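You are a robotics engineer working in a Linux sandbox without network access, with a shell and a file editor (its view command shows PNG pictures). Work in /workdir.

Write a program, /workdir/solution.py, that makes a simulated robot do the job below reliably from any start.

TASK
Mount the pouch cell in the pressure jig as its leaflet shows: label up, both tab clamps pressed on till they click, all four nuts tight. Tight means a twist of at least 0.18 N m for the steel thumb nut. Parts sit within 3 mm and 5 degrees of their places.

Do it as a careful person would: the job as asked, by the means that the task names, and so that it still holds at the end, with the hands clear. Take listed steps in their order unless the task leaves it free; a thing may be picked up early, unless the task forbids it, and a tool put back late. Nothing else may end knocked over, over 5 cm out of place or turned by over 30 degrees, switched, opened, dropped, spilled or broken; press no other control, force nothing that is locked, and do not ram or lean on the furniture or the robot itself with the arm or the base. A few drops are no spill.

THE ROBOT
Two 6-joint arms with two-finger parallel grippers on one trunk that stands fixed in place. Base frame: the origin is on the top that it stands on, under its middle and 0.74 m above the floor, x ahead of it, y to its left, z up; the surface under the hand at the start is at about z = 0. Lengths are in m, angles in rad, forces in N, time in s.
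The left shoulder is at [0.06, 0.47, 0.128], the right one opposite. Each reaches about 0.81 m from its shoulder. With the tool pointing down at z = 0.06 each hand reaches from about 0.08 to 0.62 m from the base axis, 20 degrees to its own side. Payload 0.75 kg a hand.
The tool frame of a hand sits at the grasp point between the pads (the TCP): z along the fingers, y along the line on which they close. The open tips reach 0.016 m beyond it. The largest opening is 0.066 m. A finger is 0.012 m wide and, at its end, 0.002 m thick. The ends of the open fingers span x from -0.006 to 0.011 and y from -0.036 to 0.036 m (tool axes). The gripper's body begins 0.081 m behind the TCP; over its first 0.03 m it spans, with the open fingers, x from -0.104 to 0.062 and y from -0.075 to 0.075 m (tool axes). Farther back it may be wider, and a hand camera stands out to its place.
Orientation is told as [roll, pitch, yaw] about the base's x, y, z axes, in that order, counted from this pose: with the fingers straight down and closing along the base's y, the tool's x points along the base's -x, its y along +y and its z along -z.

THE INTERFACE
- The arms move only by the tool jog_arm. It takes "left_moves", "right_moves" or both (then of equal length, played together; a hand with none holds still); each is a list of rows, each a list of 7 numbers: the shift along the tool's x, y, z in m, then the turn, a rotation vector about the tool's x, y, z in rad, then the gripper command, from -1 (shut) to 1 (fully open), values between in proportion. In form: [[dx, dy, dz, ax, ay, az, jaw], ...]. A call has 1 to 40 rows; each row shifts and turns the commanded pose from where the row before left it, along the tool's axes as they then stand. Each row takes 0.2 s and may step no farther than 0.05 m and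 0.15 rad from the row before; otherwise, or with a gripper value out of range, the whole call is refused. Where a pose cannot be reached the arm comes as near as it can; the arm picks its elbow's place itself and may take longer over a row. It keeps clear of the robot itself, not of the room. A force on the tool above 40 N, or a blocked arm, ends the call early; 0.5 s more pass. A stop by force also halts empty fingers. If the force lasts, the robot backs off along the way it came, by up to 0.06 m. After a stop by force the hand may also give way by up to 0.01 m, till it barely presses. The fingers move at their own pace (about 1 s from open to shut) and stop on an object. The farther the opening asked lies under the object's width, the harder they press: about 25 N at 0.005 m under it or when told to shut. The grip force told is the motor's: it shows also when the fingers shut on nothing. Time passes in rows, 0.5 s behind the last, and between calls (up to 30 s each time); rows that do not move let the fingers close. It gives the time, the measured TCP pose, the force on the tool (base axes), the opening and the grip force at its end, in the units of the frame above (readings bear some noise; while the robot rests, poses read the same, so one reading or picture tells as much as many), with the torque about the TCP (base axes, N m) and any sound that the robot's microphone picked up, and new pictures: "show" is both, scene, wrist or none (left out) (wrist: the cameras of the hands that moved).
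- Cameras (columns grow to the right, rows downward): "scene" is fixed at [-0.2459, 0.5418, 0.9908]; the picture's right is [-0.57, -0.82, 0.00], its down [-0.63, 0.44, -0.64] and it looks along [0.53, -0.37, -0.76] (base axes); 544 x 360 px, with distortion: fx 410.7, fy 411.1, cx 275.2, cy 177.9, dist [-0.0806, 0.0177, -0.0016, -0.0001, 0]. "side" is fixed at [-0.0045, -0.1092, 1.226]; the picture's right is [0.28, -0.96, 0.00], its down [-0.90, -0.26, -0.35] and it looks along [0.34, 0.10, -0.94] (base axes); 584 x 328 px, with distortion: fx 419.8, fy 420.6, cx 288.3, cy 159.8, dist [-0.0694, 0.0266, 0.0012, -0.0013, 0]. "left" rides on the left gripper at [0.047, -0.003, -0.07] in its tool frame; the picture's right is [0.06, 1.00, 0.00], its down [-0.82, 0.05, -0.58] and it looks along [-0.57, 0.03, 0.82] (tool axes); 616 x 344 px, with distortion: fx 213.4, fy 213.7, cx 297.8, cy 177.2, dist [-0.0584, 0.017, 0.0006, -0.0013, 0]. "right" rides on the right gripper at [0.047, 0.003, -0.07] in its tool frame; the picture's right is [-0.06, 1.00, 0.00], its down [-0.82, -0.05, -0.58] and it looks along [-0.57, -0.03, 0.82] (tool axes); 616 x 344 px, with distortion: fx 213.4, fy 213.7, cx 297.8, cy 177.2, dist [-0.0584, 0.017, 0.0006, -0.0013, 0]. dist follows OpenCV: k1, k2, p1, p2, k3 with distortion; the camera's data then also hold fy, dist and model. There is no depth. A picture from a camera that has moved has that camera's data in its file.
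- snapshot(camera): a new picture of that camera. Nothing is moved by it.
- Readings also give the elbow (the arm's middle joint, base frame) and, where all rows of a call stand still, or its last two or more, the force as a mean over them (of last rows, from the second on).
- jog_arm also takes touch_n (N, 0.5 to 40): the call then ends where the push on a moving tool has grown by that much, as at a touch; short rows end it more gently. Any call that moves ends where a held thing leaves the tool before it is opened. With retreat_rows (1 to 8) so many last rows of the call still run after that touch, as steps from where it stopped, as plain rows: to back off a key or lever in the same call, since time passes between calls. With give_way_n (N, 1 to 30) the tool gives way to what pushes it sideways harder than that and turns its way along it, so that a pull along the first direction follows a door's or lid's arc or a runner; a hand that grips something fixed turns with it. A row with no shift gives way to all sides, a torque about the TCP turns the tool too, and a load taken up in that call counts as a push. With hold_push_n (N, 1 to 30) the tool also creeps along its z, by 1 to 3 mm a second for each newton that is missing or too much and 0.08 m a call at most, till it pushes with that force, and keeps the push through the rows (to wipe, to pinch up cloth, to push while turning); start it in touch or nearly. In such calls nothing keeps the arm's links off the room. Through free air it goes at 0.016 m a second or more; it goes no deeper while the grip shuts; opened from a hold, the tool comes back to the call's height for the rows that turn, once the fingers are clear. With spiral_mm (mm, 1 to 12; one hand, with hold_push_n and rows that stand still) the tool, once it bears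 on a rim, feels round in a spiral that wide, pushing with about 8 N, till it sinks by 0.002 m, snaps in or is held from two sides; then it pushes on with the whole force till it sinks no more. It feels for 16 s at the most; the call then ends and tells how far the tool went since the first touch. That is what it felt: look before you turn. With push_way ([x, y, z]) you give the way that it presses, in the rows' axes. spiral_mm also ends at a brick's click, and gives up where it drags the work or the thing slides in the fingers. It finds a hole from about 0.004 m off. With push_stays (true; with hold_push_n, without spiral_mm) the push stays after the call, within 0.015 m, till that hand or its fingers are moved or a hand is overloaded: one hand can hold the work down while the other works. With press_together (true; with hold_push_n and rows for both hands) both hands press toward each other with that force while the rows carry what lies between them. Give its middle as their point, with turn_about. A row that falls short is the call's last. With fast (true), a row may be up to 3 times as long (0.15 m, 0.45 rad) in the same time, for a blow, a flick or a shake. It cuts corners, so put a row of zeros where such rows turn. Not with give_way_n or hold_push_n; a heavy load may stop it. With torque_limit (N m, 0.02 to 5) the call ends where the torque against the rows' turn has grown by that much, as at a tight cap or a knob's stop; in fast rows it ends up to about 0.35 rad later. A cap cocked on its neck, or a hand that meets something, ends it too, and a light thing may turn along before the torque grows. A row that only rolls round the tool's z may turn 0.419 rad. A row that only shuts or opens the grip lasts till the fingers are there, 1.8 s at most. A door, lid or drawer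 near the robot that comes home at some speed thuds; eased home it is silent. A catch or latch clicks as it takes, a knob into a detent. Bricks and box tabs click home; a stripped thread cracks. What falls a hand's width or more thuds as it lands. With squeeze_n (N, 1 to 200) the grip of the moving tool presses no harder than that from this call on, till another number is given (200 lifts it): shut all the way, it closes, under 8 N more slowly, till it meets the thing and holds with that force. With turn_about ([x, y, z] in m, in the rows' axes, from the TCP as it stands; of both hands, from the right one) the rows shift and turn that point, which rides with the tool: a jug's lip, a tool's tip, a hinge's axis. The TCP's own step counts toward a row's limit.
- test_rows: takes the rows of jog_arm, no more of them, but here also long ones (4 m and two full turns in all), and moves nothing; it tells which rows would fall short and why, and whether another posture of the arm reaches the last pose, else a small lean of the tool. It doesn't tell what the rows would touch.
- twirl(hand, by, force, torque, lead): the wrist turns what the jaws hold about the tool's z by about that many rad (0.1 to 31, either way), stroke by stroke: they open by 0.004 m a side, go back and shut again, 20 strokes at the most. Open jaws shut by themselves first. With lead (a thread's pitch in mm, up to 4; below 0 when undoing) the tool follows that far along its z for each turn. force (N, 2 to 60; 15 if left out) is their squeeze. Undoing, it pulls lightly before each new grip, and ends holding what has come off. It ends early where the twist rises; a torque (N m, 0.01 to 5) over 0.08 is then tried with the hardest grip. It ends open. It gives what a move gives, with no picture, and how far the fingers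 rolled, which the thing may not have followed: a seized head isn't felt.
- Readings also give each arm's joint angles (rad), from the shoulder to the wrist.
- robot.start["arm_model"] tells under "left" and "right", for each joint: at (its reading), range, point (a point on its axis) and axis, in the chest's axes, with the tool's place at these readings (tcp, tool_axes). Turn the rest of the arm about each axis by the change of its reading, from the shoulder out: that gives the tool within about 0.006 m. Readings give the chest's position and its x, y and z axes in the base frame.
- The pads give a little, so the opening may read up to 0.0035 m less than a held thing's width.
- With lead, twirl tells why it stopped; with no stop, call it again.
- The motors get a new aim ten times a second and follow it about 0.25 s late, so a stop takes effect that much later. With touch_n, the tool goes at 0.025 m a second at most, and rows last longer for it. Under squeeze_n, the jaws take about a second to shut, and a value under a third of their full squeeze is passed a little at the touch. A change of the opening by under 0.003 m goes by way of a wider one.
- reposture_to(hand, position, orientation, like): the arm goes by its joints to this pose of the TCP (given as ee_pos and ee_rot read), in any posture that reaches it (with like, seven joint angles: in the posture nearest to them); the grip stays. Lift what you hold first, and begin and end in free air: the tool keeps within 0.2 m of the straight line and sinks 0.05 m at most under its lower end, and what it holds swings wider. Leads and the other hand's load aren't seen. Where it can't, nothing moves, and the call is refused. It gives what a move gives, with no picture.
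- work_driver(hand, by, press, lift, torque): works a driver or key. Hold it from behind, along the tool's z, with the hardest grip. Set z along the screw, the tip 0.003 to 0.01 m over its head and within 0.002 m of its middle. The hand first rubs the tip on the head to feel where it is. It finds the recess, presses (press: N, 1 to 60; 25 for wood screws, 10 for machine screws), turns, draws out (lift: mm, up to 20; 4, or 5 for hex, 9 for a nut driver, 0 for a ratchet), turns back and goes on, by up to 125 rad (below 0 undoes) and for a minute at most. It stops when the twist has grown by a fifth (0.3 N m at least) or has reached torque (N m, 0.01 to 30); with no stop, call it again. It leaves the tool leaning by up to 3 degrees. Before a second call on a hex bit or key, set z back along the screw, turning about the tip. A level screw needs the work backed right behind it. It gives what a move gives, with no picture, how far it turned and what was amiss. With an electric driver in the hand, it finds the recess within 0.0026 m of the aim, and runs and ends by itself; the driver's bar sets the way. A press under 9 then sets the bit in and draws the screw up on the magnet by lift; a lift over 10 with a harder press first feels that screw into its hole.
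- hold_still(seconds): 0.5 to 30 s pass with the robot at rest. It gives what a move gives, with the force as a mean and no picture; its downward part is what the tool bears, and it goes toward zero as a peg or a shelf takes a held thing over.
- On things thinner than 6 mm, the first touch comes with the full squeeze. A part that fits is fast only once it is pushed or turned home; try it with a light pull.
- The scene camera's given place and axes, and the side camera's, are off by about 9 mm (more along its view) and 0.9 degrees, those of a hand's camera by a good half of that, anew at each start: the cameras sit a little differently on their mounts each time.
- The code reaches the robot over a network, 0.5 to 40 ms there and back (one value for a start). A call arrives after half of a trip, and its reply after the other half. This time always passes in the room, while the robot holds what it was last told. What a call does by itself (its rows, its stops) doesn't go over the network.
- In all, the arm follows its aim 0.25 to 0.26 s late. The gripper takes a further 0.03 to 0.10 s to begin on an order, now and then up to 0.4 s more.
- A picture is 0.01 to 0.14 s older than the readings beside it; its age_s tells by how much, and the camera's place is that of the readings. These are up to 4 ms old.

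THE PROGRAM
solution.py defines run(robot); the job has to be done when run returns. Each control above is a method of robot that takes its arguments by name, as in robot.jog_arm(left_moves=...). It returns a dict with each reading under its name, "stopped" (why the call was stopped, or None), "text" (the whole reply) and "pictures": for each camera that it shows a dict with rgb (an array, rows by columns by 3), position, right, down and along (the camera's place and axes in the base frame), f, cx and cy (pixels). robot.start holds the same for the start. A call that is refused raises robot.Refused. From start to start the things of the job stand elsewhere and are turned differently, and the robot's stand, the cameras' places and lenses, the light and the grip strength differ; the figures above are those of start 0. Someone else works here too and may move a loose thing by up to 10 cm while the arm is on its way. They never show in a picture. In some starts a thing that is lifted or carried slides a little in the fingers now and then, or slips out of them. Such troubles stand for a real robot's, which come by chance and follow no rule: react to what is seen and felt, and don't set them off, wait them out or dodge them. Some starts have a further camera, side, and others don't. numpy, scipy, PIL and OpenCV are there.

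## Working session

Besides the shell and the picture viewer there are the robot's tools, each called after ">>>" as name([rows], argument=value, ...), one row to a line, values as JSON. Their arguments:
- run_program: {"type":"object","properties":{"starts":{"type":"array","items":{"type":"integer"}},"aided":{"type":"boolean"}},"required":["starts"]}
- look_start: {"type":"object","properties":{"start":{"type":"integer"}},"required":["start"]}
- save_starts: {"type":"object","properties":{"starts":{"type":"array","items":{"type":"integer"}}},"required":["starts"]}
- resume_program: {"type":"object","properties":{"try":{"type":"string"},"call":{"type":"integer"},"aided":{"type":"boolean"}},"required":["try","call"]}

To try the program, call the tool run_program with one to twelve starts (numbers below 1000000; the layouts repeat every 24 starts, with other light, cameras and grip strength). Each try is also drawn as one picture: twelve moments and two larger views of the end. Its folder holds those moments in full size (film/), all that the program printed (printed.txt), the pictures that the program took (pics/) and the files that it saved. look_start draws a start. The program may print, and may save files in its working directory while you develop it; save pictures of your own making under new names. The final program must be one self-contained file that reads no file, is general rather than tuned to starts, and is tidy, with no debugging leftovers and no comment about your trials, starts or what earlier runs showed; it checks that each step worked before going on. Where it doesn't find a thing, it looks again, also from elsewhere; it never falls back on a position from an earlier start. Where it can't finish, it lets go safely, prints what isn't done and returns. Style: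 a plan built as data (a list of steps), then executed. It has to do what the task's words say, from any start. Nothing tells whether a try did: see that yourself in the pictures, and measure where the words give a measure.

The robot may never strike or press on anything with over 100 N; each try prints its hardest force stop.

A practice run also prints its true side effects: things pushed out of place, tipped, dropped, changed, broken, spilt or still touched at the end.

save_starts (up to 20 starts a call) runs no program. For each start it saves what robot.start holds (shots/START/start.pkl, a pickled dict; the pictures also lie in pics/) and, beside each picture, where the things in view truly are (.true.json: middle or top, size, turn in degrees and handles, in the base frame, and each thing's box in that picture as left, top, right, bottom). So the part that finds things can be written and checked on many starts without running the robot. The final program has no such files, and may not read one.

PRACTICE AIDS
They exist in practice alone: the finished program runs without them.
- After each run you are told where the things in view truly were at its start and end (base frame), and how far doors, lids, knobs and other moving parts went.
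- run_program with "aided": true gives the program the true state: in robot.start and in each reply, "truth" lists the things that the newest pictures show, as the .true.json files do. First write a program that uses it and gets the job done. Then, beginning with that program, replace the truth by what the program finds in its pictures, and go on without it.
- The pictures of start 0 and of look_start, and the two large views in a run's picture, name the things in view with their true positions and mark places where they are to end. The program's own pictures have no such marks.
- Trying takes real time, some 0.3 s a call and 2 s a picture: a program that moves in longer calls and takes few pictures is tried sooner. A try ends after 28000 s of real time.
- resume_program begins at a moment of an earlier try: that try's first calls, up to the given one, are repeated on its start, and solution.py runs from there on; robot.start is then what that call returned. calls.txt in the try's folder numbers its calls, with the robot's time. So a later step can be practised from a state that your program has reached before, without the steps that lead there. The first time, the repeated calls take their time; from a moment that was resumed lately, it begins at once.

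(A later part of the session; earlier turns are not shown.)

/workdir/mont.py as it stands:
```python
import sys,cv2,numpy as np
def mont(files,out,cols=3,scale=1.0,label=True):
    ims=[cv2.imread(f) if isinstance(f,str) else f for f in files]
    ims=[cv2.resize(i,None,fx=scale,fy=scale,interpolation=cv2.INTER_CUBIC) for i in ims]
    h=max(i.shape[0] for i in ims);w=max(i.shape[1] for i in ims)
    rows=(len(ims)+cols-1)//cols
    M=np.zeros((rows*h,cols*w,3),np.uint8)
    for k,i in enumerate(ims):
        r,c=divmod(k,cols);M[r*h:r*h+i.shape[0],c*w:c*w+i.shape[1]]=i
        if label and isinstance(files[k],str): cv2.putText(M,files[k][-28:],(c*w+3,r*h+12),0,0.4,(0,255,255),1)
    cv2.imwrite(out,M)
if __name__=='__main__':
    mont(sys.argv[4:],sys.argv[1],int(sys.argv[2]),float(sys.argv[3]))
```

```bash
cd /workdir && cat src/80_* src/90_*; cat st lg; cat dev/ed.py
```

```text
# ---------------------------------------------------------------- mounting

NUDGES = MM * np.vstack([np.zeros((2, 3)), 0.7 * spokes(4), 1.4 * spokes(6)])
GUIDE_MOUTH = 19.5 * MM     # from this height over the base the guides lead a pad or the cell down
BLADE = 9 * MM
LEAD_IN = 4 * MM            # the bare tip of a post, over which a nut slides
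PITCH = 1.25 * MM
WOUND = 2.75                # how far the wrist rolls either way in a stroke


class Fitter(Handler):
    """Mounts parts on the jig."""

    def __init__(self, robot):
        super().__init__(robot)
        self.idle_torques = []      # what the wrist took to turn nuts that ran freely

    @property
    def jig(self):
        for jig in self.bench.loose(JIG):
            return jig
        raise Trouble("the jig is not in sight")

    def mounted(self, kind, place):
        return next((body for body in self.bench.bodies if body.kind is kind and body.seat is not None
                     and length(body.seat[:2, 3] - MM * np.array(place[:2])) < 5 * MM), None)

    def refit_jig(self, views):
        jig = self.jig
        pose = fit(JIG.shape, jig.pose, views, self.bench.near(jig.middle, 0.1, jig), doubt_of(2, 1, 0.5, 1))
        d=untwist(inverse(jig.pose)@pose);jig.pose=pose;log('  jig',d[:3]/MM,d[3:]/DEG,'%.2f'%self.bench.shown(jig,views)) #DBG
        jig.pose = pose
        for body in self.bench.bodies:
            if body.seat is not None:
                body.pose = pose @ body.seat

    def over(self, seat, height):
        """The tool pose that has the held part so high over its seat."""
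        return self.jig.pose @ shifted(seat, height * UP) @ self.grip.hold

    def height_over(self, seat):
        return (inverse(self.jig.pose @ seat) @ self.arm.tool @ inverse(self.grip.hold))[2, 3]

    def sight(self):
        """Measures the held part and the jig in one picture."""
        view = self.arm.look()
        self.check_hold(view)
        self.refit_jig([view])
        if lean(self.grip.hold) > 14 * DEG:
            raise Trouble(f"the {self.held.kind.name} has turned too far in the fingers")

    def bring(self, kind, place, mouth, release=0.0):
        """Fetches a part and holds it just over the mouth of its place; gives the seat with the turn chosen."""
        self.fetch(kind, self.jig.pose @ frame(MM * np.array(place) + release * UP))
        seat = shifted(inverse(self.jig.pose) @ self.grip.end, -release * UP)
        among_posts = abs(place[1]) < 45
        self.travel(self.over(seat, (POST_HEIGHT + 22 - place[2]) * MM if among_posts else mouth + 30 * MM))
        self.sight()
        self.arm.glide(self.over(seat, mouth + 7 * MM))
        self.sight()
        log('  room at seat %.1f'%(Planner(self.rig,self.bench,self.held).room(self.over(seat,release),self.grip.width+4*MM)/MM)) #DBG
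        return seat

    def enter(self, seat, mouth, depth):
        """Lowers the held part by some depth into the mouth of its seat; from the rim it lifts and tries beside."""
        for nudge in NUDGES:
            aimed = shifted(seat, nudge)
            self.arm.settle(self.over(aimed, mouth + 2 * MM), 0.7 * MM)
            self.arm.push(self.over(aimed, mouth - depth))
            log('   enter',nudge[:2]/MM,self.arm.miss(self.over(seat, mouth - depth))/MM,self.arm.reply['left_ft_force']) #DBG
            if self.height_over(seat) < mouth - 0.4 * depth and length(self.arm.miss(self.over(seat, 0))[:2]) < 4 * MM:
                return
            self.arm.push(self.over(seat, mouth + 7 * MM))
            self.sight()
        raise Trouble(f"the {self.held.kind.name} does not go onto its seat")

    def sits(self, body, seat, views):
        """Whether pictures show a body on its seat; its pose becomes the one they show."""
        self.refit_jig(views)
        blockers = self.bench.near(body.middle, 0.06, body)
        body.pose = fit(body.kind.shape, self.jig.pose @ seat, views, blockers, doubt_of(2, 2, 3, 3))
        body.score = self.bench.shown(body, views)
        off = inverse(self.jig.pose @ seat) @ body.pose
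        d=untwist(off);log(' VERIFY',len(views),d[:3]/MM,d[3:]/DEG,'%.2f'%body.score,NCALL);SHOW(views,body) #DBG
        askew = length(rotvec(off[:3, :3])) if body.kind.period else lean(off)
        return body.score > Bench.CONVINCING and length(off[:3, 3]) < 2.3 * MM and askew < 3.2 * DEG

    def verify(self, body, seat):
        """Books a body as mounted if it is seen on its seat, at a glance or from all round."""
        self.arm.open(WIDEST)
        body.seat = None
        if self.sits(body, seat, [self.arm.look()]) or self.sits(body, seat, self.look_round(body)):
            body.seat, body.pose = seat, self.jig.pose @ seat
        return body.seat is not None

    def press_down(self, body, seat, depth):
        """Presses on the middle of a body with the shut fingertips, aiming that far under its top."""
        top = body.kind.shape.skin[:, 2].max()
        touch = (self.jig.pose @ seat @ pointing_down(top * UP, heading(self.grip.hold) + np.pi)
                 @ frame(-FINGERTIP))
        self.arm.open(4 * MM)
        self.travel(shifted(touch, 30 * MM * UP))
        self.arm.glide(shifted(touch, 10 * MM * UP))
        self.arm.push(shifted(touch, -depth * UP), 2 * MM)
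        log('   pressed',self.arm.miss(touch)/MM,self.arm.reply['left_ft_force']) #DBG
        self.arm.push(shifted(touch, 70 * MM * UP), 10 * MM)

    def lay_in(self, kind, place):
        """Lays a pad or the cell between the guides."""
        release = GUIDE_MOUTH - place[2] * MM
        seat = self.bring(kind, place, release + 8 * MM, release)
        body = self.held
        self.arm.settle(self.over(seat, release + 6 * MM), 0.6 * MM)
        self.arm.push(self.over(seat, release))
        log('   laid',self.arm.miss(self.over(seat,release))/MM,self.arm.reply['left_ft_force']) #DBG
        self.let_go(4 * MM, 80 * MM)
        if self.verify(body, seat):
            return
        if length((body.pose - self.jig.pose @ seat)[:2, 3]) < 3 * MM:
            self.press_down(body, seat, 2 * MM)
        if not self.verify(body, seat):
            raise Trouble(f"the {kind.name} does not lie flat between the guides")

    def clicked(self):
        """Whether a catch was heard to take, and not to let go again."""
        return [sound for sound in self.arm.sounds if sound in ("snap", "click", "pop")][-1:] not in ([], ["pop"])

    def clip_on(self, kind, place):
        """Presses a clamp onto its terminal till it clicks."""
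        seat = self.bring(kind, place, BLADE)
        body = self.held
        self.arm.sounds.clear()
        self.enter(seat, BLADE, 5 * MM)
        for depth in MM * np.array([2.5, 4, 6, 8]):
            self.arm.push(self.over(seat, -depth), 2 * MM)
            log('   clip',depth/MM,self.arm.miss(self.over(seat,0))/MM,self.arm.reply['left_ft_force']) #DBG
            if self.clicked():
                break
        self.let_go(8 * MM, 50 * MM)
        for depth in MM * np.array([4, 7]):
            if not self.clicked():
                self.press_down(body, seat, depth)
        if not self.clicked() or not self.verify(body, seat):
            raise Trouble(f"the {kind.name} has not clicked onto its terminal")

    def thread_on(self, kind, place):
        """Lowers a plate or a spring down the posts."""
        mouth = (POST_HEIGHT - place[2]) * MM
        seat = self.bring(kind, place, mouth)
        body = self.held
        self.enter(seat, mouth, 7 * MM)
        self.arm.push(self.over(seat, 0), 5 * MM)
        log('   down',self.arm.miss(self.over(seat,0))/MM,self.arm.reply['left_ft_force']) #DBG
        if self.height_over(seat) > 4 * MM:
            raise Trouble(f"the {kind.name} does not go all the way down")
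        self.let_go(7 * MM, mouth + 20 * MM)
        if not self.verify(body, seat):
            raise Trouble(f"the {kind.name} does not sit on its place")

    def round_nut(self, nut, start, end, pitch=0.0):
        """Joint angles that take the fingers round a nut, from one angle of the wrist to another."""
        def tool(yaw, sunk):
            return (nut.pose @ pointing_down(MM * np.array(NUT_PINCH.point) - sunk * UP, yaw)
                    @ frame((-NUT_PINCH.ahead * MM, 0, -PINCH_DEPTH)))

        straight = self.rig.kinematics.bearing(nut.middle) - heading(nut.pose)
        straight -= self.arm.joints(tool(straight, 0))[5]
        return [self.arm.joints(tool(straight + angle, pitch * (start - angle) / (2 * np.pi)))
                for angle in np.linspace(start, end, int(abs(end - start) / 0.4) + 2)]

    def spot_nut(self, nut):
        """Finds a nut on its post anew, and with it the axis to turn about."""
        view = self.arm.look()
        self.refit_jig([view])
        seen = fit(NUT.shape, nut.pose, [view], [], doubt_of(2, 1, 0.3, 1), (10, 5, 2))
        score = agreement(NUT.shape, seen, [view], [])
        off = (inverse(nut.pose) @ seen)[:3, 3]
        log('   nut',off/MM,'z %.1f %.2f'%((nut.seat[2,3]+off[2])/MM,score),NCALL,TRUTH(self,nut));SHOW([view],Body(NUT,seen)) #DBG
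        if score < 0.7 * Bench.CONVINCING or length(off[:2]) > 4 * MM:
            raise Trouble("the nut is not to be seen on its post")
        nut.seat = shifted(nut.seat, 0.5 * off[2] * UP)
        nut.pose = self.jig.pose @ nut.seat @ frame(off * [1, 1, 0])

    def wind_back(self, nut):
        self.arm.jaws = (NUT_PINCH.width + 9) * MM
        self.arm.follow(self.round_nut(nut, self.arm.q[5], WOUND), before=1, fast=True)
        self.spot_nut(nut)

    def turn_nut(self, nut, angle):
        """Grips a nut and turns it on; gives the torque that this takes at the end."""
        arm = self.arm
        regrip = arm.jaws > NUT_PINCH.width * MM
        arm.jaws = NUT_PINCH.width * MM - SQUEEZE
        arm.follow(self.round_nut(nut, arm.q[5], arm.q[5] - angle, PITCH), before=2 * regrip, after=2, fast=True)
        sunk = frame(-PITCH * angle / (2 * np.pi) * UP)
        nut.seat, nut.pose = nut.seat @ sunk, nut.pose @ sunk
        log('   turn %.1f z %.1f T %.3f lag %.1f op %.1f'%(angle,nut.seat[2,3]/MM,arm.wrist_torque,(arm.q[5]-arm.aim[5])*1e3,arm.opening/MM),carry(inverse(arm.tool),nut.middle)/MM,arm.reply['left_ft_force']) #DBG
        if abs(arm.opening - (NUT_PINCH.width - 1) * MM) > 3 * MM:
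            raise Trouble("the fingers have lost the nut")
        return arm.wrist_torque

    def reach_nut(self, nut):
        """Brings the open fingers, wound back, round a nut on its post."""
        arm = self.arm
        arm.jaws = (NUT_PINCH.width + 14) * MM
        self.travel(shifted(self.rig.tool(self.round_nut(nut, WOUND, WOUND)[0]), LIFT * UP))
        self.spot_nut(nut)
        around = self.rig.tool(self.round_nut(nut, WOUND, WOUND)[0])
        arm.glide(shifted(around, 16 * MM * UP))
        arm.glide(around)
        arm.settle(around, MM)
        self.spot_nut(nut)

    def screw_on(self, kind, place):
        """Sets a nut on its post and runs it down till it all but touches the top plate."""
        nut = self.mounted(kind, place)
        if nut and self.verify(nut, nut.seat):
            self.reach_nut(nut)
        else:
            seat = self.bring(kind, (*place[:2], POST_HEIGHT - LEAD_IN / MM), LEAD_IN)
            self.enter(seat, LEAD_IN, 5 * MM)
            nut, self.held = self.held, None
            nut.seat, nut.pose = seat, self.jig.pose @ shifted(seat, -MM * UP)
        for _ in range(14):
            left = 2 * np.pi * (nut.seat[2, 3] - (place[2] + 0.5) * MM) / PITCH
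            if left < 1:
                break
            if self.arm.q[5] < 1 - WOUND:
                self.wind_back(nut)
            self.idle_torques.append(self.turn_nut(nut, min(left, self.arm.q[5] + WOUND)))
            if self.idle_torques[-1] > np.median(self.idle_torques) + 0.1:
                break
        else:
            raise Trouble("the nut does not run down its post")
        self.leave_nut()

    def leave_nut(self):
        self.arm.open((NUT_PINCH.width + 12) * MM)
        self.arm.push(shifted(self.arm.tool, LIFT * UP), 10 * MM)

    def tighten(self, place, twist_wanted):
        """Turns a nut on in short strokes till two in a row have met that twist beyond the wrist's friction."""
        nut = self.mounted(NUT, place)
        self.reach_nut(nut)
        twists = [0.0]
        angle = 0.4
        for _ in range(40):
            if self.arm.q[5] - angle < -WOUND:
                self.wind_back(nut)
            twists.append(self.turn_nut(nut, angle) - np.median(self.idle_torques))
            if min(twists[-2:]) >= twist_wanted:
                self.arm.open((NUT_PINCH.width + 12) * MM);self.spot_nut(nut) #DBG
                return self.leave_nut()
            angle = np.clip((twist_wanted - twists[-1]) / 0.1, 0.2, 1.5)
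        raise Trouble("the nut does not get tight")


# ---------------------------------------------------------------- the plan

SNUG, TIGHT = 0.12, 0.25    # N m; the job asks for 0.18, and the readings are rough
ATTEMPTS = 5


@dataclass
class Step:
    words: str
    action: object      # a method of Fitter; it raises Trouble unless it sees or feels that it has worked
    arguments: tuple = ()


def build_plan():
    """The steps in the leaflet's order; places are in mm from the middle of the cell's bed."""
    posts = list(enumerate(POSTS, 1))
    return [
        Step("look the table over", Fitter.get_bearings),
        Step("lay in the lower pad", Fitter.lay_in, (PAD, (0, 0, 0))),
        Step("lay in the cell, label up", Fitter.lay_in, (CELL, (0, 0, 8))),
        Step("press on the red clamp", Fitter.clip_on, (RED_CLAMP, (16, -68.5, 13.5))),
        Step("press on the black clamp", Fitter.clip_on, (BLACK_CLAMP, (-16, -68.5, 13.5))),
        Step("lay in the upper pad", Fitter.lay_in, (PAD, (0, 0, 18))),
        Step("put on the pressure plate", Fitter.thread_on, (PRESSURE_PLATE, (0, 0, 26))),
        *[Step(f"put on spring {n}", Fitter.thread_on, (SPRING, (*post, 34.5))) for n, post in posts],
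        Step("put on the top plate", Fitter.thread_on, (TOP_PLATE, (0, 0, 64))),
        *[Step(f"screw on nut {n}", Fitter.screw_on, (NUT, (*post, 72))) for n, post in posts],
        *[Step(f"snug nut {n}", Fitter.tighten, (post, SNUG)) for n, post in posts],
        *[Step(f"tighten nut {n}", Fitter.tighten, (post, TIGHT)) for n, post in posts],
    ]


def succeeds(robot, words, action, *arguments):
    try:
        action(*arguments)
    except (Trouble, robot.Refused) as trouble:
        print(f"{words}: {trouble}")
        log('TROUBLE',words,trouble,NCALL,[f.name for f in traceback.extract_tb(trouble.__traceback__)][1:]) #DBG
        return False
    return True


def carry_out(robot, fitter, step):
    """Tries a step till it has worked; after each failure the hand is emptied and drawn clear."""
    for _ in range(ATTEMPTS):
        if succeeds(robot, step.words, step.action, fitter, *step.arguments):
            return True
        if not any(succeeds(robot, "get clear", fitter.recover) for _ in range(3)):
            break
    return False


def run(robot):
    fitter = Fitter(robot)
    steps = build_plan()
    steps = BEGIN(fitter, steps) #DBG
    while steps and carry_out(robot, fitter, steps[0]):
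        steps.pop(0)
        DONE(fitter, steps) #DBG
    succeeds(robot, "draw the hand clear", fitter.clear_off)
    print("Not done: " + "; ".join(step.words for step in steps) if steps else "The cell is mounted.")
#!/bin/bash
# st batch : troubles of each run, short
for r in runs/$1*; do echo "## ${r#runs/} $(grep '^==' $r/log.txt | tail -1)"; grep 'TROUBLE\|CRASH\|HEARD.*\(pop\|thud\|crack\)\|Error' $r/log.txt | sed "s/the arm did not get through: //; s/(the readings are from after the stop)//; s/; the commanded pose is now the measured one//; s/stopped in row [0-9]* (left hand): //; s/TROUBLE//; s/'//g; s/, follow, play//; s/bring, fetch, //" | cut -c1-170 | head -${2:-6}; done
#!/bin/bash
# lg run [from pattern]
grep -v '^    \|array(\|^$\|^  File\|^Traceback' runs/$1/log.txt | sed -n "/${2:-.}/,/${3:-NEVER}/p" | cut -c1-220
import glob
def sub(f,a,b,cnt=1):
    f=glob.glob('/workdir/src/%s*'%f)[0] if len(f)<3 else f
    s=open(f).read();assert a in s,(f,a);open(f,'w').write(s.replace(a,b,cnt))
def cut(f,a,z,b):
    """replace from the start of a up to (not including) z"""
    f=glob.glob('/workdir/src/%s*'%f)[0] if len(f)<3 else f
    s=open(f).read();i=s.index(a);j=s.index(z,i+1) if z else len(s);open(f,'w').write(s[:i]+b+s[j:])
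```

View /workdir/v/a.png

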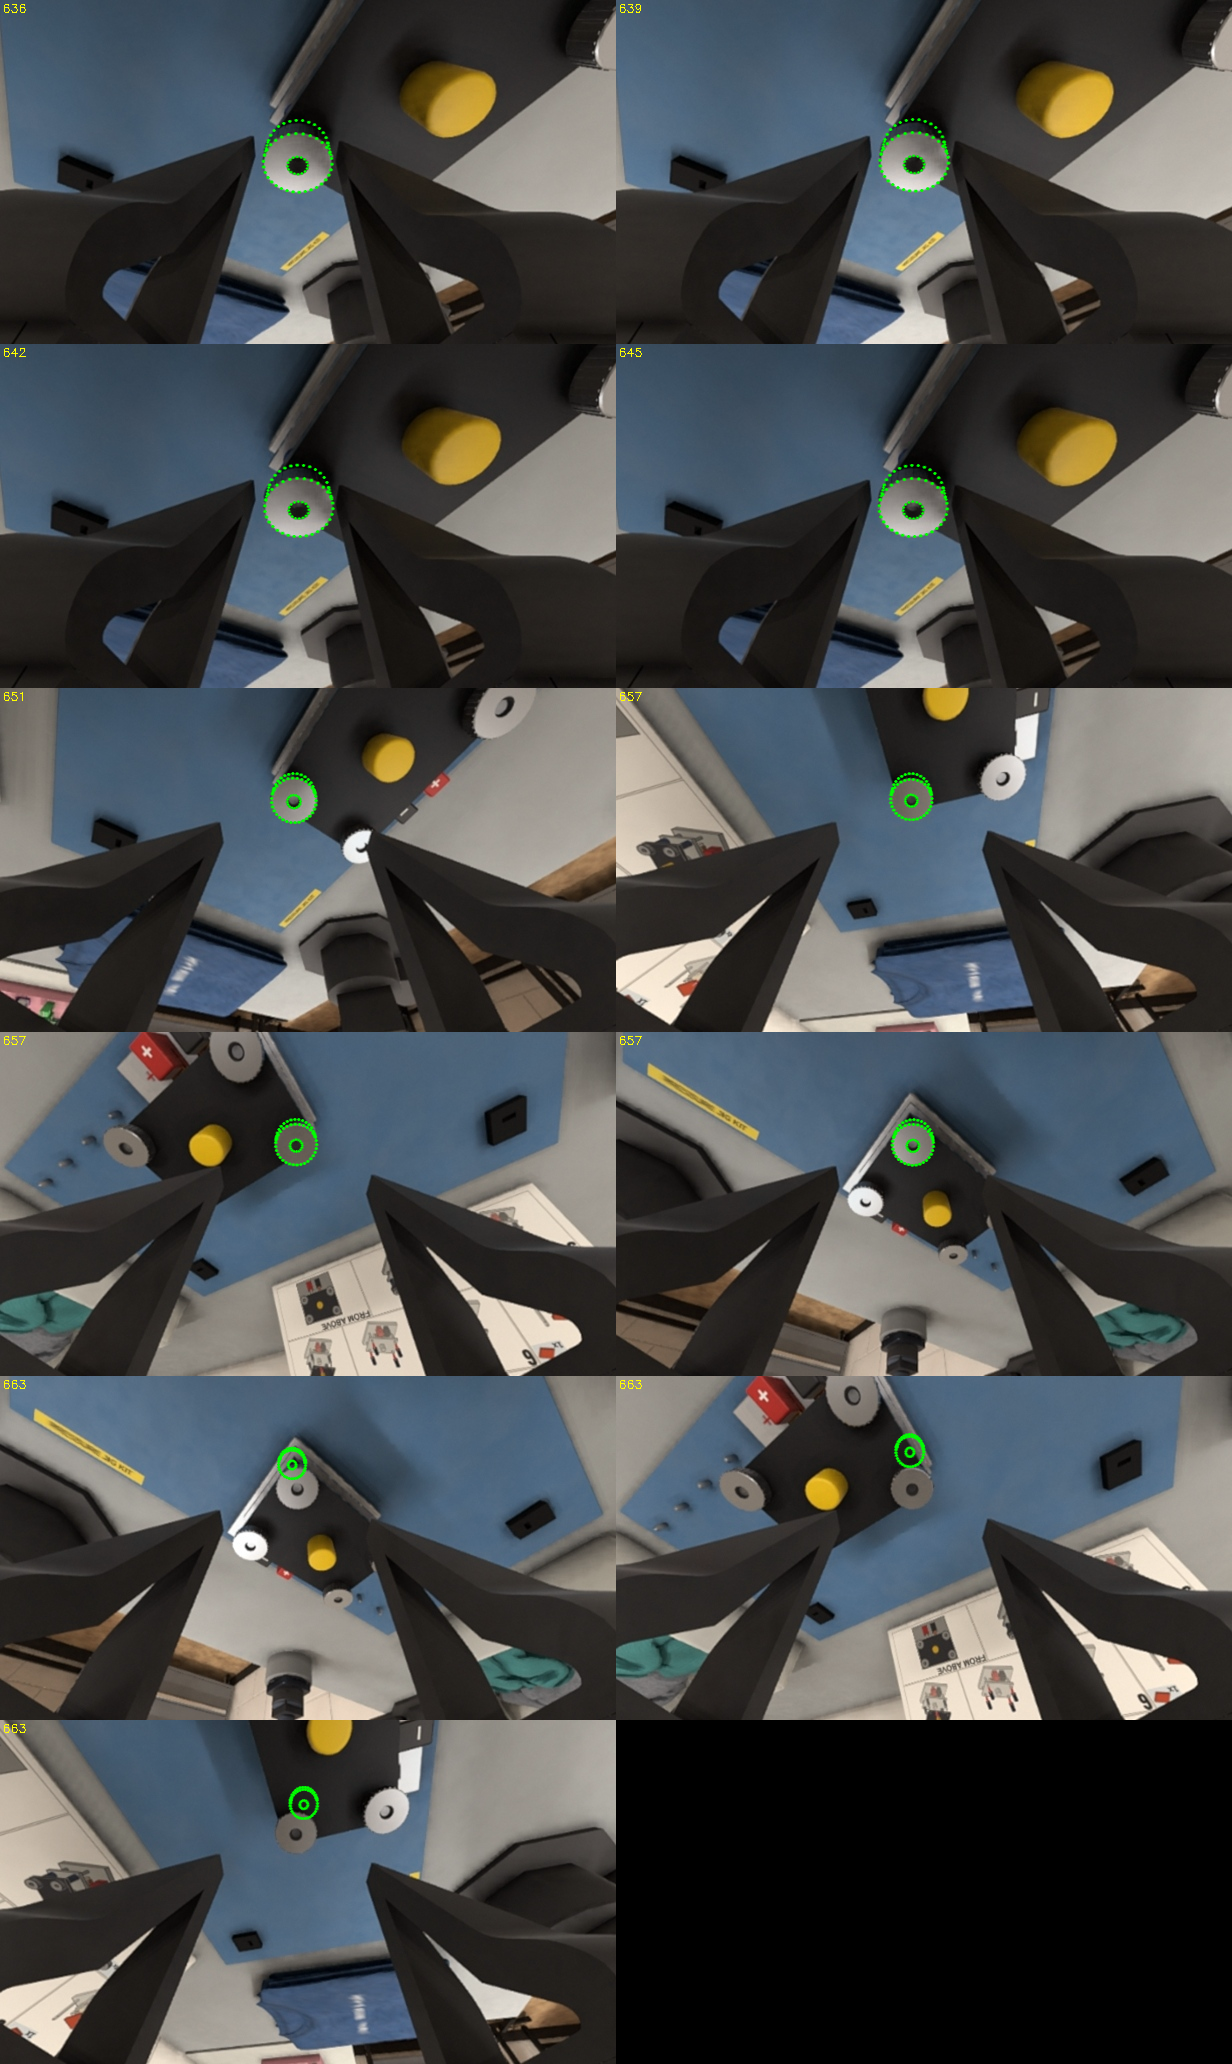

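```bash
cd /workdir && cat dev/sh.py dev/load.py dev/tr.py dev/tx.py; grep -n '' runs/025_start2/log.txt | sed -n '/screw on nut 3/,$p' | cut -c1-170 | head -150
```

```text
from load import *
# sh.py run [tag substring | from-to calls] [size] [full]
KN={k.name:k for k in KINDS+[MAT]}
def dbg(n):
    D=pickle.load(open(glob.glob(f'runs/{n}/state*.pkl')[0],'rb'));D['SH']=calls(n,'shown');st=pickle.load(open(f'runs/{n}/calls.pkl','rb'))['r'];rig=Rig(st);rig.adopt(D['errors']);rig.stand=D['stand'];rig.gains=D['gains'];S=[]
    for c,tag,rgb,q,op,B in D['SH']:
        v=View.__new__(View);v.rig,v.q,v.opening,v.rgb=rig,q,op,cv2.imdecode(rgb,1);v.place();v.call=c;v.tag=tag;v.items=[(KN[a].shape,P) for a,P in B];v.names=[a for a,P in B];S.append(v)
    return rig,S,D
if __name__=='__main__':
    ims=[];size=int(sys.argv[3]) if len(sys.argv)>3 else 150;full=len(sys.argv)>4
    for n in sys.argv[1].split(','):
      rig,S,D=dbg(n);a=sys.argv[2] if len(sys.argv)>2 else ''
      for v in S:
        if (int(a.split('-')[0])<=v.call<=int(a.split('-')[1]) if '-' in a else a in v.tag):
            im=draw(v,v.items,1,False) if full else draw(v,v.items,3,size=size);cv2.putText(im,str(v.call),(2,12),0,.4,(0,255,255));ims.append(im)
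    mont(ims,'v/a.png',2 if full else 1500//size)
import glob,pickle,sys,time,os
sys.path.insert(0,'/workdir')
for _f in sorted(glob.glob('/workdir/src/*.py')):
    exec(compile(open(_f).read(),_f,'exec'),globals())
from mont import mont
np.set_printoptions(precision=1,suppress=True,linewidth=190)
def load(name):
    L=pickle.load(open(f'/workdir/runs/{name}/log.pkl','rb'))
    rig=Rig(L[0]['r']); V=[]
    for l in L:
        if 'left' in l['r']['pictures']:
            v=View(rig,l['r']); v.tag=l['tag']; v.truth=l['r'].get('truth'); V.append(v)
    return rig,V,L
def loadc(name,which=1):
    rig,V,L=load(name); rig.adopt(pickle.load(open(f'/workdir/v/cal_{name}.pkl','rb'))[which]); return rig,V,L
def tpose(t): return frame(t['centre'],about(2,t['yaw']*DEG))
def slab(v,pose,half,ppm,grid=10):
    """picture of the pose's xy plane; half=(hx,hy) mm"""
    w,h=int(2*half[0]*ppm),int(2*half[1]*ppm)
    A=np.array([[MM/ppm,0,-half[0]*MM],[0,-MM/ppm,half[1]*MM],[0,0,0],[0,0,1]])
    Hh=v.projection@pose@A
    im=cv2.warpPerspective(v.rgb[:,:,::-1],Hh,(w,h),flags=cv2.INTER_CUBIC|cv2.WARP_INVERSE_MAP)
    m=cv2.warpPerspective(v.open_pixels(),Hh,(w,h),flags=cv2.WARP_INVERSE_MAP)>0
    return im,m
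def gridon(im,half,ppm,grid=10):
    im=np.ascontiguousarray(im.astype(np.uint8));o=im.copy()
    for a in range(-200,201,grid):
        x=int(round((a+half[0])*ppm));y=int(round((half[1]-a)*ppm))
        cv2.line(o,(x,0),(x,9999),(0,255,0),1);cv2.line(o,(0,y),(9999,y),(0,255,0),1)
    im=cv2.addWeighted(im,.75,o,.25,0)
    for a in range(-200,201,grid):
        x=int(round((a+half[0])*ppm));y=int(round((half[1]-a)*ppm))
        cv2.putText(im,str(a),(x,10),0,.35,(0,255,255));cv2.putText(im,str(a),(0,y),0,.35,(0,255,255))
    return im
def medslab(V,pose,half,ppm):
    S=[slab(v,pose,half,ppm) for v in V]
    return gridon(sum(i*m[...,None].astype(float) for i,m in S)/np.maximum(sum(m[...,None].astype(float) for i,m in S),1),half,ppm)
def draw(v,items,scale=3,crop=True,blockers=(),size=None):
    im=cv2.resize(v.rgb[:,:,::-1],None,fx=scale,fy=scale,interpolation=cv2.INTER_CUBIC);allp=[]
    for sh,P in items:
        pts=carry(P,sh.outline(carry(inverse(P),v.camera[:3,3])))
        px,seen=in_sight(v,pts,[*items,*blockers]);allp+=list(px[seen])
        for u in px[seen]: cv2.circle(im,tuple(int(a) for a in np.round(((u+.5)*scale-.5)*16)),12,(0,255,0),-1,cv2.LINE_AA,4)
    if crop and allp:
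        a=np.array(allp);c=(a.min(0)+a.max(0))/2;r=(a.max(0)-a.min(0)).max()/2+8
        im=cv2.getRectSubPix(im,(int(2*r*scale),)*2,tuple(c*scale))
    if size: im=cv2.resize(im,(size,size),interpolation=cv2.INTER_AREA)
    return im
def fitdims(make,dims,cases,fixed=(),rounds=(3,2,2,2,2),sd=2.):
    """cases: list of [pose,views]; joint fit of poses and dimensions"""
    keys=[k for k in dims if k not in fixed];dims=dict(dims);n=len(keys)
    for reach in rounds:
        mk=lambda d,v:make(**d,**({'w':v.opening/MM} if 'w' in make.__code__.co_varnames[:make.__code__.co_argcount] else {}))
        A=[];O=[];W=[];cache={}
        for ci,(P,views) in enumerate(cases):
            for v in views:
                key=round(v.opening,4) if 'w' in make.__code__.co_varnames[:make.__code__.co_argcount] else 0
                if key not in cache: cache[key]=(mk(dims,v),[mk({**dims,k:dims[k]+1e-5},v) for k in keys])
                sh,sh2=cache[key]
                s,o,w,seen=find_edges(v,sh,P,[],reach);eye=carry(inverse(P),v.camera[:3,3])
                a=np.zeros((len(s),n+6*len(cases)));a[:,n+6*ci:n+6*ci+6]=s;o0=sh.outline(eye)
                for j,t in enumerate(sh2): a[:,j]=(((t.outline(eye)-o0)[seen]@P[:3,:3].T)*s[:,:3]).sum(1)/1e-5
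                A.append(a);O.append(o);W.append(w)
        A,O,W=map(np.vstack,(A,O,W));x=np.zeros(A.shape[1]);pr=np.diag(np.r_[[sd**-2]*n,([1e4]*3+[100]*3)*len(cases)])
        for width in np.geomspace(reach/2,.5,10):
            sh_=W*np.exp(-.5*((O-(A@x)[:,None])/width)**2);t=sh_.sum(1)+1e-9;B=A.T*t/(t+.2)/(2*width)**2
            x=np.linalg.solve(B@A+pr,B@((sh_*O).sum(1)/t))
        for j,k in enumerate(keys): dims[k]+=x[j]
        for ci,c in enumerate(cases):
            d=x[n+6*ci:n+6*ci+6];c[0]=frame(c[0][:3,3]+d[:3],rot(d[3:])@c[0][:3,:3])
    e=np.sqrt(np.diag(np.linalg.inv(B@A+pr)))
    print(' '.join(f'{k}={dims[k]:.2f}({e[j]:.2f})' for j,k in enumerate(keys)))
    return dims
def calls(name,what='calls'):
    f=open(f'/workdir/runs/{name}/{what}.pkl','rb');L=[]
    while True:
        try: L.append(pickle.load(f))
        except Exception: return L
def load(name):
    L=pickle.load(open(f'/workdir/runs/{name}/log.pkl','rb')) if name<'008' else calls(name)
    rig=Rig(L[0]['r']); V=[]
    for i,l in enumerate(L):
        if 'left' in l['r']['pictures']:
            v=View(rig,l['r']); v.tag=l['tag']; v.call=i; v.truth=l['r'].get('truth'); V.append(v)
    return rig,V,L
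def loadc(name,which=1):
    rig,V,L=load(name);f=f'/workdir/v/cal_{name}.pkl'
    if not os.path.exists(f):
        rig.calibrate([v for v in V if v.tag=='survey']);pickle.dump((rig.errors,rig.errors),open(f,'wb'))
    rig.adopt(pickle.load(open(f,'rb'))[which]); return rig,V,L

def loadc(name,which=1):
    rig,V,L=load(name);f=f'/workdir/v/cal_{name}.pkl';S=[v for v in V if v.tag=='survey'];rig.balance(S)
    if not os.path.exists(f):
        calibrate(rig,S,match_features(S));pickle.dump((rig.errors,rig.errors),open(f,'wb'))
    rig.adopt(pickle.load(open(f,'rb'))[which]);[v.place() for v in V]; return rig,V,L
from load import *
# tr.py run [call indices in this try] : truth in the jig frame
def injig(T):
    j=[t for t in T if t['name']=='jig base']
    if not j: return None
    j=j[0];J=frame(j['centre'],about(2,j['yaw']*DEG))@frame((0,.0225,-.0335))
    return j,[(t['name'],carry(inverse(J),t['centre'])/MM,round((t['yaw']-j['yaw']+90)%180-90,1),t['tilt']) for t in T if t is not j and length(carry(inverse(J),t['centre'])[:2])<.1]
if __name__=='__main__':
    L=calls(sys.argv[1]);I=[i for i,l in enumerate(L) if l['name']=='snapshot']
    for a in sys.argv[2:] or [I[-1]]:
        i=min(I,key=lambda i:abs(i-int(a)));r=injig(L[i]['r']['truth'])
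        if r:
            print(i,L[i]['tag'],r[0]);[print('  ',*x) for x in r[1]]
from load import *
import re
L=calls(sys.argv[1])
for i in range(int(sys.argv[2]),min(len(L),int(sys.argv[3]))):
    if L[i]['name']=='snapshot':continue
    r=L[i]['r'];t=[l for l in r['text'].split('\n') if not re.match(r'(left_|right_|chest|t:)',l)]
    print(i,L[i]['name'][:5],r['t'],np.array(r['left_ee_pos'])*1e3,r['left_ft_force'],'%.1f'%(r['left_opening']*1e3),' '.join(t)[:int(sys.argv[4]) if len(sys.argv)>4 else 300])
305:== screw on nut 3 [516] 819.7 19:21
306: inspect thumb nut [557.  -75.5   6.5] moved [ 0.6 -0.7 -0.6] lean 0 score 0.60
307: plan None (6.6, 45)
308:  confirm [ 0.2 -0.3  0. ] 0.74
309:  confirm [0.  0.2 0. ] 0.70
310:   settle 1 [0.2 0.3 0.1] bias [ 1.4 -0.9 -0.3]
311:  closed 25.1 18.8N
312:  hold [-2.8 -4.4 -2.1] [-8.3  1.5  0.1] 0.38/0.35 n20 open 25.3 [531]
313:  hold [-0.1  0.6 -0.3] [2.  0.4 0. ] 0.56/0.56 n1 open 25.5 [533]
314: inspect thumb nut [490.3 216.8  12.5] moved [-0.8 -2.3 -2.2] lean 0 score 0.81
315: plan 0.0 None
316:  confirm [-0.3  0.4  0.1] 0.74
317:  confirm [ 0.1 -0.4  0.2] 0.63
318:   settle 2 [ 0.2  0.2 -0.1] bias [ 0.2 -0.5 -1.4]
319:  closed 27.4 19.8N
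320:  hold [ 2.3 -1.5 -2.6] [-2.6 -4.5  0. ] 0.50/0.44 n20 open 27.4 [553]
321:  hold [-0.1  0.2  0.6] [-0.4  0.2  0. ] 0.57/0.57 n1 open 27.4 [555]
322:  jig [-0.1 -0.2 -0.6] [-0.1  0.4 -0.1] 0.30
323:  hold [-0.1  0.   0.3] [-0.3  0.2 -0. ] 0.58/0.58 n1 open 27.4 [557]
324:  jig [-0.2 -0.1 -0.1] [-0.1 -0.   0.1] 0.36
325:  room at seat 10.9
326:   settle 2 [-0.2  0.4  0.2] bias [-0.2 -1.3 -1. ]
327:   enter [0. 0.] [-0.1  0.1  2.8] [1.2, -2.5, 4.9]
328:   turn 2.7 z 78.5 T -0.007 lag -0.9 op 27.0 [ 2.5 -0.6 11.9] [4.1, -6.5, -0.1]
329:  jig [ 0.1  0.1 -0.1] [-0.2  0.3 -0. ] 0.38
330:   nut [ 0.5 -0.5  1.2] z 79.7 0.64 [563] [(290, 160, 107, 107.0), (297, 210, 56, -90.0)]
331:   turn 5.5 z 78.0 T -0.041 lag -3.1 op 27.0 [ 4.7  0.2 10.8] [0.9, -1.2, 0.0]
332:  jig [-0.2 -0.3 -0.2] [-0.1  0.1  0.2] 0.34
333:   nut [-0.  -0.2  0.4] z 78.4 0.61 [566] [(290, 160, 106, 152.0), (297, 210, 56, -90.0)]
334:   turn 5.5 z 77.1 T 0.058 lag 0.9 op 27.2 [ 2.3 -0.1 11.7] [1.5, -3.6, 0.1]
335:  jig [ 0.   0.2 -0.2] [-0.1  0.  -0. ] 0.32
336:   nut [-0.2 -0.3  0.2] z 77.3 0.63 [569] [(290, 160, 105, -161.0), (297, 210, 56, -90.0)]
337:   turn 5.5 z 76.1 T 0.051 lag -1.6 op 26.7 [ 3.  -0.2 11.8] [0.4, 0.5, -0.5]
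338:  jig [ 0.1 -0.1 -0.1] [-0.1  0.  -0. ] 0.32
339:   nut [-0.4 -0.3  0.2] z 76.3 0.61 [572] [(290, 160, 104, -113.0), (297, 210, 56, -90.0)]
340:   turn 5.5 z 75.1 T 0.032 lag 1.6 op 25.5 [ 2.9  0.1 11.5] [3.8, -4.5, 0.6]
341:  jig [-0.   0.1 -0. ] [-0.1 -0.   0.1] 0.32
342:   nut [-0.6 -0.4  0.1] z 75.2 0.61 [575] [(290, 160, 103, -54.0), (297, 210, 56, -90.0)]
343:   turn 5.5 z 74.0 T 0.061 lag 0.9 op 25.1 [ 2.4 -0.  10.8] [3.8, -5.1, 2.4]
344:  jig [-0.2 -0.1 -0.1] [-0.1 -0.  -0. ] 0.27
345:   nut [-0.6 -0.5 -0.1] z 74.0 0.58 [578] [(290, 160, 102, -8.0), (297, 210, 56, -90.0)]
346:   turn 5.5 z 72.9 T 0.091 lag 1.8 op 25.3 [ 1.4 -0.  11. ] [5.6, -5.7, 1.9]
347:  jig [ 0.1 -0.1 -0.1] [-0.1  0.  -0. ] 0.26
348:   nut [-0.9 -0.5 -0.1] z 72.8 0.53 [581] [(290, 160, 101, 37.0), (297, 210, 56, -90.0)]
349:   turn 2.1 z 72.5 T 0.002 lag -0.9 op 25.3 [ 1.4 -0.  11.4] [-2.4, 3.5, 0.3]
350:== screw on nut 4 [584] 957.1 19:26
351: inspect thumb nut [206.4  22.2  10.2] moved [-0.5  0.6 -0.3] lean 37 score 0.35
352: plan 30.0 (0.7, 17)
353:  confirm [ 0.1 -0.4 -0.1] 0.88
354:  confirm [0.3 0.2 0.1] 0.64
355:   settle 3 [ 0.4 -0.7  0.2] bias [ 1.9  0.8 -1.6]
356:  closed 25.3 19.1N
357:  hold [-0.5  0.2  0.3] [ 0.1 -0.2 -0. ] 0.32/0.32 n1 open 25.3 [602]
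358:  hold [-0.4  0.6  1.9] [-0.1  1.1 -0. ] 0.22/0.20 n20 open 25.3 [604]
359: inspect thumb nut [181.7  19.    7.2] moved [ 0.8 -0.2 -2.1] lean 0 score 0.62
360: plan 0.0 None
361:  confirm [ 0.3 -0.  -0. ] 0.55
362:  confirm [-0.5  0.1  0. ] 0.51
363:   settle 1 [0.5 0.2 0.4] bias [ 1.4  0.1 -0.8]
364:  closed 25.4 18.3N
365:  hold [-2.1  1.8 -2.9] [2.5 0.9 0. ] 0.48/0.41 n20 open 25.4 [623]
366:  hold [ 0.2 -0.1  0.9] [ 2.7  1.6 -0. ] 0.48/0.48 n1 open 25.4 [625]
367:  jig [-0.1 -0.2  0.1] [0.  0.1 0.3] 0.58
368:  hold [-0.   0.2  0.2] [ 0.8  0.2 -0. ] 0.46/0.46 n1 open 25.4 [627]
369:  jig [-0.1 -0.1  0.1] [ 0.   0.  -0.1] 0.55
370:  room at seat 10.6
371:   settle 2 [-0.4  0.3  1. ] bias [ 1.2 -0.1 -0.5]
372:   enter [0. 0.] [ 1.1 -1.2  1.2] [-2.9, 2.1, -3.8]
373:   turn 2.9 z 78.4 T 0.047 lag 1.8 op 25.4 [ 3.3 -0.1 13.1] [0.0, -0.3, 4.6]
374:  jig [-0.3  0.9  0. ] [-0.4  0.  -0. ] 0.38
375:   nut [ 1.9 -0.5  0.5] z 78.9 0.63 [633] [(350, 260, 107, -126.0), (298, 210, 56, -90.0)]
376:   turn 5.5 z 77.6 T 0.036 lag 1.4 op 25.1 [ 1.9 -0.2 10.3] [3.0, -4.1, -0.7]
377:  jig [ 0.2  0.3 -0. ] [-0.4 -0.   0.2] 0.43
378:   nut [ 2.4 -0.7  0.5] z 78.1 0.60 [636] [(350, 260, 106, -80.0), (298, 210, 56, -90.0)]
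379:   turn 5.5 z 76.7 T 0.015 lag -3.2 op 25.1 [ 2.5 -0.2 11.1] [5.1, -3.8, 3.5]
380:  jig [ 0.3 -0.  -0. ] [-0.4 -0.   0.2] 0.51
381:   nut [ 2.8 -0.8  0.5] z 77.2 0.63 [639] [(350, 260, 105, -36.0), (298, 210, 56, -90.0)]
382:   turn 5.5 z 75.9 T -0.005 lag 0.4 op 25.1 [ 2.2 -0.2 11.4] [3.5, -3.5, 1.1]
383:  jig [ 0.2  0.1 -0. ] [-0.3 -0.   0.1] 0.32
384:   nut [ 3.2 -1.1  0.4] z 76.3 0.61 [642] [(350, 260, 104, 10.0), (298, 210, 56, -90.0)]
385:   turn 5.5 z 75.0 T -0.014 lag -1.5 op 25.2 [ 2.2 -0.3 10.7] [3.8, -3.0, 1.2]
386:  jig [-0.5 -0.2  0. ] [-0.4  0.  -0.3] 0.33
387:   nut [ 4.  -1.  -0.1] z 74.9 0.57 [645] [(350, 260, 103, 55.0), (298, 210, 56, -90.0)]
388:TROUBLE screw on nut 4 the nut is not to be seen on its post [645] ['screw_on', 'wind_back', 'spot_nut']
389:  jig [ 0.  -0.   0.9] [-0.4  0.1  0. ] 0.40
390: VERIFY 1 [ 4.4 -1.6 -1.4] [-1.8  0.1  0. ] 0.65 [651]
391:  jig [ 0.2 -0.1 -1.6] [ 0.4 -0.7 -0.3] 0.26
392: VERIFY 3 [3.7 0.4 1.4] [ 1.7  2.  -0. ] 0.61 [657]
393: inspect thumb nut [346.2 258.9  13.3] moved [ -7.6   1.7 -88.8] lean 1 score 0.50
394: plan None (13.6, 26)
395:   STOP [664] stopped in row 16 (left hand): the force on the tool passed its limit at 47 N (the readings are from after the stop); the commanded pose is now the meas
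396:TROUBLE screw on nut 4 the arm did not get through: stopped in row 16 (left hand): the force on the tool passed its limit at 47 N (the readings are from after the sto
397: inspect thumb nut [321.4 258.9  19.3] moved [-24.7  -0.    6. ] lean 32 score 0.50
398: plan None (23.3, 9)
399:   STOP [675] stopped in row 19 (left hand): the force on the tool passed its limit at 55 N (the readings are from after the stop); the commanded pose is now the meas
400:TROUBLE screw on nut 4 the arm did not get through: stopped in row 19 (left hand): the force on the tool passed its limit at 55 N (the readings are from after the sto
401: inspect thumb nut [291.2 258.5  19.3] moved [-30.2  -0.4   0. ] lean 32 score 0.44
402: plan None (16.3, 42)
403:   STOP [686] stopped in row 10 (left hand): the force on the tool passed its limit at 49 N (the readings are from after the stop); the commanded pose is now the meas
404:TROUBLE screw on nut 4 the arm did not get through: stopped in row 10 (left hand): the force on the tool passed its limit at 49 N (the readings are from after the sto
405: inspect thumb nut [292.8 258.4  19.5] moved [ 1.6 -0.1  0.2] lean 33 score 0.42
406: plan None (21.5, 42)
407:   STOP [697] stopped in row 22 (left hand): the force on the tool passed its limit at 56 N (the readings are from after the stop); the commanded pose is now the meas
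408:TROUBLE screw on nut 4 the arm did not get through: stopped in row 22 (left hand): the force on the tool passed its limit at 56 N (the readings are from after the sto
```

```bash
cd /workdir && for s in 3 12; do echo "#### $s"; sed -n '/== screw on nut 4/,$p' runs/025_start$s/log.txt | grep -v 'confirm\|settle\|  jig\|room at' | cut -c1-150 | awk '/enter/{f=1} f' | head -42; done
```

```text
#### 3
   enter [0. 0.] [ 0.  -1.   0.7] [-1.6, 1.8, -1.3]
   turn 2.8 z 78.5 T 0.011 lag 1.5 op 26.4 [ 3.  -0.4 13.5] [-3.4, 4.5, -3.9]
   nut [-0.6  0.8  0.8] z 79.3 0.62 [774] [(333, 149, 107, -33.0), (285, 204, 56, 177.0)]
   turn 5.5 z 77.8 T 0.016 lag 1.9 op 26.5 [3.2 0.4 9.5] [4.7, -6.7, 0.0]
   nut [-0.6  1.   0.7] z 78.5 0.64 [777] [(333, 149, 106, 11.0), (285, 204, 56, 177.0)]
   turn 5.5 z 77.0 T 0.067 lag 2.4 op 26.7 [ 3.1  0.5 11. ] [2.0, -2.4, 0.4]
   nut [-0.7  1.2  0.6] z 77.6 0.66 [780] [(333, 149, 105, 56.0), (285, 204, 56, 177.0)]
   turn 5.5 z 76.2 T 0.027 lag 4.7 op 26.3 [ 2.2  0.1 10.6] [5.1, -5.7, -0.7]
   nut [-0.9  1.7  0.3] z 76.6 0.65 [783] [(333, 149, 104, 98.0), (285, 204, 56, 177.0)]
   turn 5.5 z 75.3 T 0.033 lag 9.7 op 25.3 [ 3.   0.2 10.9] [-3.1, 5.5, 0.2]
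   nut [-1.   1.8  0.3] z 75.6 0.62 [786] [(333, 149, 103, 134.0), (285, 204, 56, 177.0)]
   turn 5.5 z 74.4 T 0.027 lag 6.7 op 25.0 [ 2.5  0.3 10.5] [0.8, -1.7, -0.1]
   nut [-1.4  1.7  0.5] z 74.8 0.56 [789] [(333, 149, 101, 178.0), (285, 204, 56, 177.0)]
   turn 5.5 z 73.5 T 0.016 lag 9.2 op 25.1 [ 3.1  0.5 10.3] [3.2, -5.3, 1.8]
   nut [-1.5  1.7  0.5] z 74.0 0.36 [792] [(333, 149, 100, -137.0), (285, 204, 56, 177.0)]
   STOP [793] stopped in row 18 (left hand): the held thing left the tool; the commanded pose is now the measured one
TROUBLE screw on nut 4 the arm did not get through: stopped in row 18 (left hand): the held thing left the tool; the commanded pose is now the measure
 VERIFY 1 [-1.6  3.2  0.6] [-0.5 -2.2 -0. ] 0.32 [799]
 VERIFY 3 [-2.1  2.1 -1.2] [-2.4  0.7 -0. ] 0.39 [805]
 inspect thumb nut [322.  143.5  18.9] moved [  2.3   3.3 -80.7] lean 30 score 0.40
 plan 11.4 (11.9, 30)
   STOP [812] stopped in row 12 (left hand): the force on the tool passed its limit at 45 N (the readings are from after the stop); the commanded pose
TROUBLE screw on nut 4 the arm did not get through: stopped in row 12 (left hand): the force on the tool passed its limit at 45 N (the readings are fr
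 inspect thumb nut [321.2 142.7  13.3] moved [-0.8 -0.7 -5.6] lean 1 score 0.24
 plan None (9.5, 36)
   STOP [823] stopped in row 15 (left hand): the force on the tool passed its limit at 61 N (the readings are from after the stop); the commanded pose
TROUBLE screw on nut 4 the arm did not get through: stopped in row 15 (left hand): the force on the tool passed its limit at 61 N (the readings are fr
 inspect thumb nut [321.1 143.4  13. ] moved [-0.1  0.7 -0.3] lean 0 score 0.23
 plan None (10.7, 15)
   STOP [834] stopped in row 15 (left hand): the force on the tool passed its limit at 48 N (the readings are from after the stop); the commanded pose
TROUBLE screw on nut 4 the arm did not get through: stopped in row 15 (left hand): the force on the tool passed its limit at 48 N (the readings are fr
#### 12
   enter [0. 0.] [ 0.4 -0.8  5.2] [-1.6, 1.9, 9.2]
  hold [0.2 0.3 0.7] [-0.5  3.4  0. ] 0.54/0.54 n1 open 25.3 [710]
   enter [0. 0.] [ 0.8 -0.2  5.8] [-0.2, 2.0, 10.1]
  hold [0.1 0.1 0.7] [-0.3  1.7 -0. ] 0.52/0.52 n1 open 25.3 [714]
   enter [0.7 0. ] [ 0.9 -0.5  5.7] [-0.7, 1.1, 10.2]
  hold [-1.2 -0.4 -0.3] [-2.   4.7 -0. ] 0.49/0.49 n1 open 25.3 [718]
   enter [0.  0.7] [-0.2  0.4  4.6] [-2.2, 1.3, 7.9]
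  hold [0.4 0.2 1.5] [ 0.2  2.6 -0. ] 0.41/0.41 n1 open 25.6 [722]
TROUBLE screw on nut 4 the thumb nut has turned too far in the fingers [722] ['screw_on', 'enter', 'sight']
  hold [1.4 0.2 0.8] [ 1.  -5.6  0.1] 0.22/0.16 n20 open 25.6 [726]
  hold [-0.9 -0.1 -0.8] [ 0.2  3.8 -0. ] 0.18/0.16 n20 open 25.6 [728]
 inspect thumb nut [269.7 400.4  13.1] moved [-1.2  0.2 -2.1] lean 0 score 0.70
 plan 0.0 None
  closed 27.2 20.3N
  hold [ 0.7 -1.3  0. ] [-4.2  0.2  0. ] 0.50/0.50 n20 open 27.2 [748]
  hold [-0.2  0.5  0. ] [1.5 0.5 0. ] 0.55/0.55 n1 open 27.2 [750]
  hold [-0.1  0.2  0.2] [ 0.4  0.2 -0. ] 0.55/0.55 n1 open 27.2 [752]
   enter [0. 0.] [ 0.8 -0.7  2.7] [1.6, -2.1, 5.9]
   turn 2.9 z 78.4 T 0.074 lag 9.7 op 25.2 [-2.3 -0.4 14. ] [4.7, -2.3, 0.2]
   nut [ 1.7 -2.6  1.2] z 79.6 0.50 [757] [(290, 274, 108, 48.0), (347, 228, 56, 8.0)]
   turn 5.5 z 77.9 T 0.037 lag 15.5 op 25.3 [ 5.3 -0.9 10.5] [-2.9, 1.6, 1.5]
   nut [ 1.4 -2.   1.6] z 79.5 0.55 [760] [(290, 274, 107, 93.0), (346, 229, 56, 8.0)]
   turn 5.5 z 77.6 T 0.085 lag 6.6 op 25.4 [ 2.7 -0.9 10.5] [2.5, -2.2, -0.5]
   nut [ 1.1 -2.7  1.1] z 78.8 0.55 [763] [(290, 274, 105, 138.0), (346, 229, 56, 8.0)]
   turn 5.5 z 77.1 T -0.004 lag 5.9 op 25.3 [ 4.2 -0.1 10.3] [-2.1, 1.1, -0.3]
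   nut [ 1.2 -2.4  0.6] z 77.8 0.59 [766] [(290, 274, 104, -177.0), (346, 229, 56, 8.0)]
   turn 5.5 z 76.3 T 0.026 lag 8.2 op 25.0 [ 2.  -0.3 10.6] [5.4, -4.7, 0.0]
   nut [ 0.9 -2.4  0.2] z 76.6 0.59 [769] [(290, 274, 103, -132.0), (346, 229, 56, 8.0)]
   turn 5.5 z 75.4 T 0.030 lag 13.5 op 25.2 [ 2.8 -0.3 10.4] [2.9, -2.1, 0.5]
   nut [ 1.1 -2.5  0.3] z 75.7 0.52 [772] [(290, 274, 102, -87.0), (346, 229, 56, 8.0)]
   turn 5.5 z 74.4 T 0.023 lag 12.5 op 25.3 [ 2.1 -0.3 10.2] [-0.6, 1.7, -0.3]
   nut [ 0.9 -2.6  0.5] z 74.9 0.48 [775] [(290, 274, 101, -41.0), (346, 229, 56, 8.0)]
   STOP [776] stopped in row 19 (left hand): the held thing left the tool; the commanded pose is now the measured one
TROUBLE screw on nut 4 the arm did not get through: stopped in row 19 (left hand): the held thing left the tool; the commanded pose is now the measure
 VERIFY 1 [-2.  -0.1  0. ] [-1.  -1.4 -0. ] 0.01 [782]
 VERIFY 3 [-1.8  0.1 -1.1] [-1.7  3.1  0. ] 0.04 [788]
 inspect thumb nut [300.4 270.6  13.4] moved [ 13.3   1.2 -86.2] lean 1 score 0.57
 plan None (12.3, 36)
   STOP [795] stopped in row 19 (left hand): the force on the tool passed its limit at 41 N (the readings are from after the stop); the commanded pose
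TROUBLE screw on nut 4 the arm did not get through: stopped in row 19 (left hand): the force on the tool passed its limit at 41 N (the readings are fr
 inspect thumb nut [298.8 270.3  13. ] moved [-1.6 -0.2 -0.4] lean 0 score 0.30
 plan None (11.8, 25)
```

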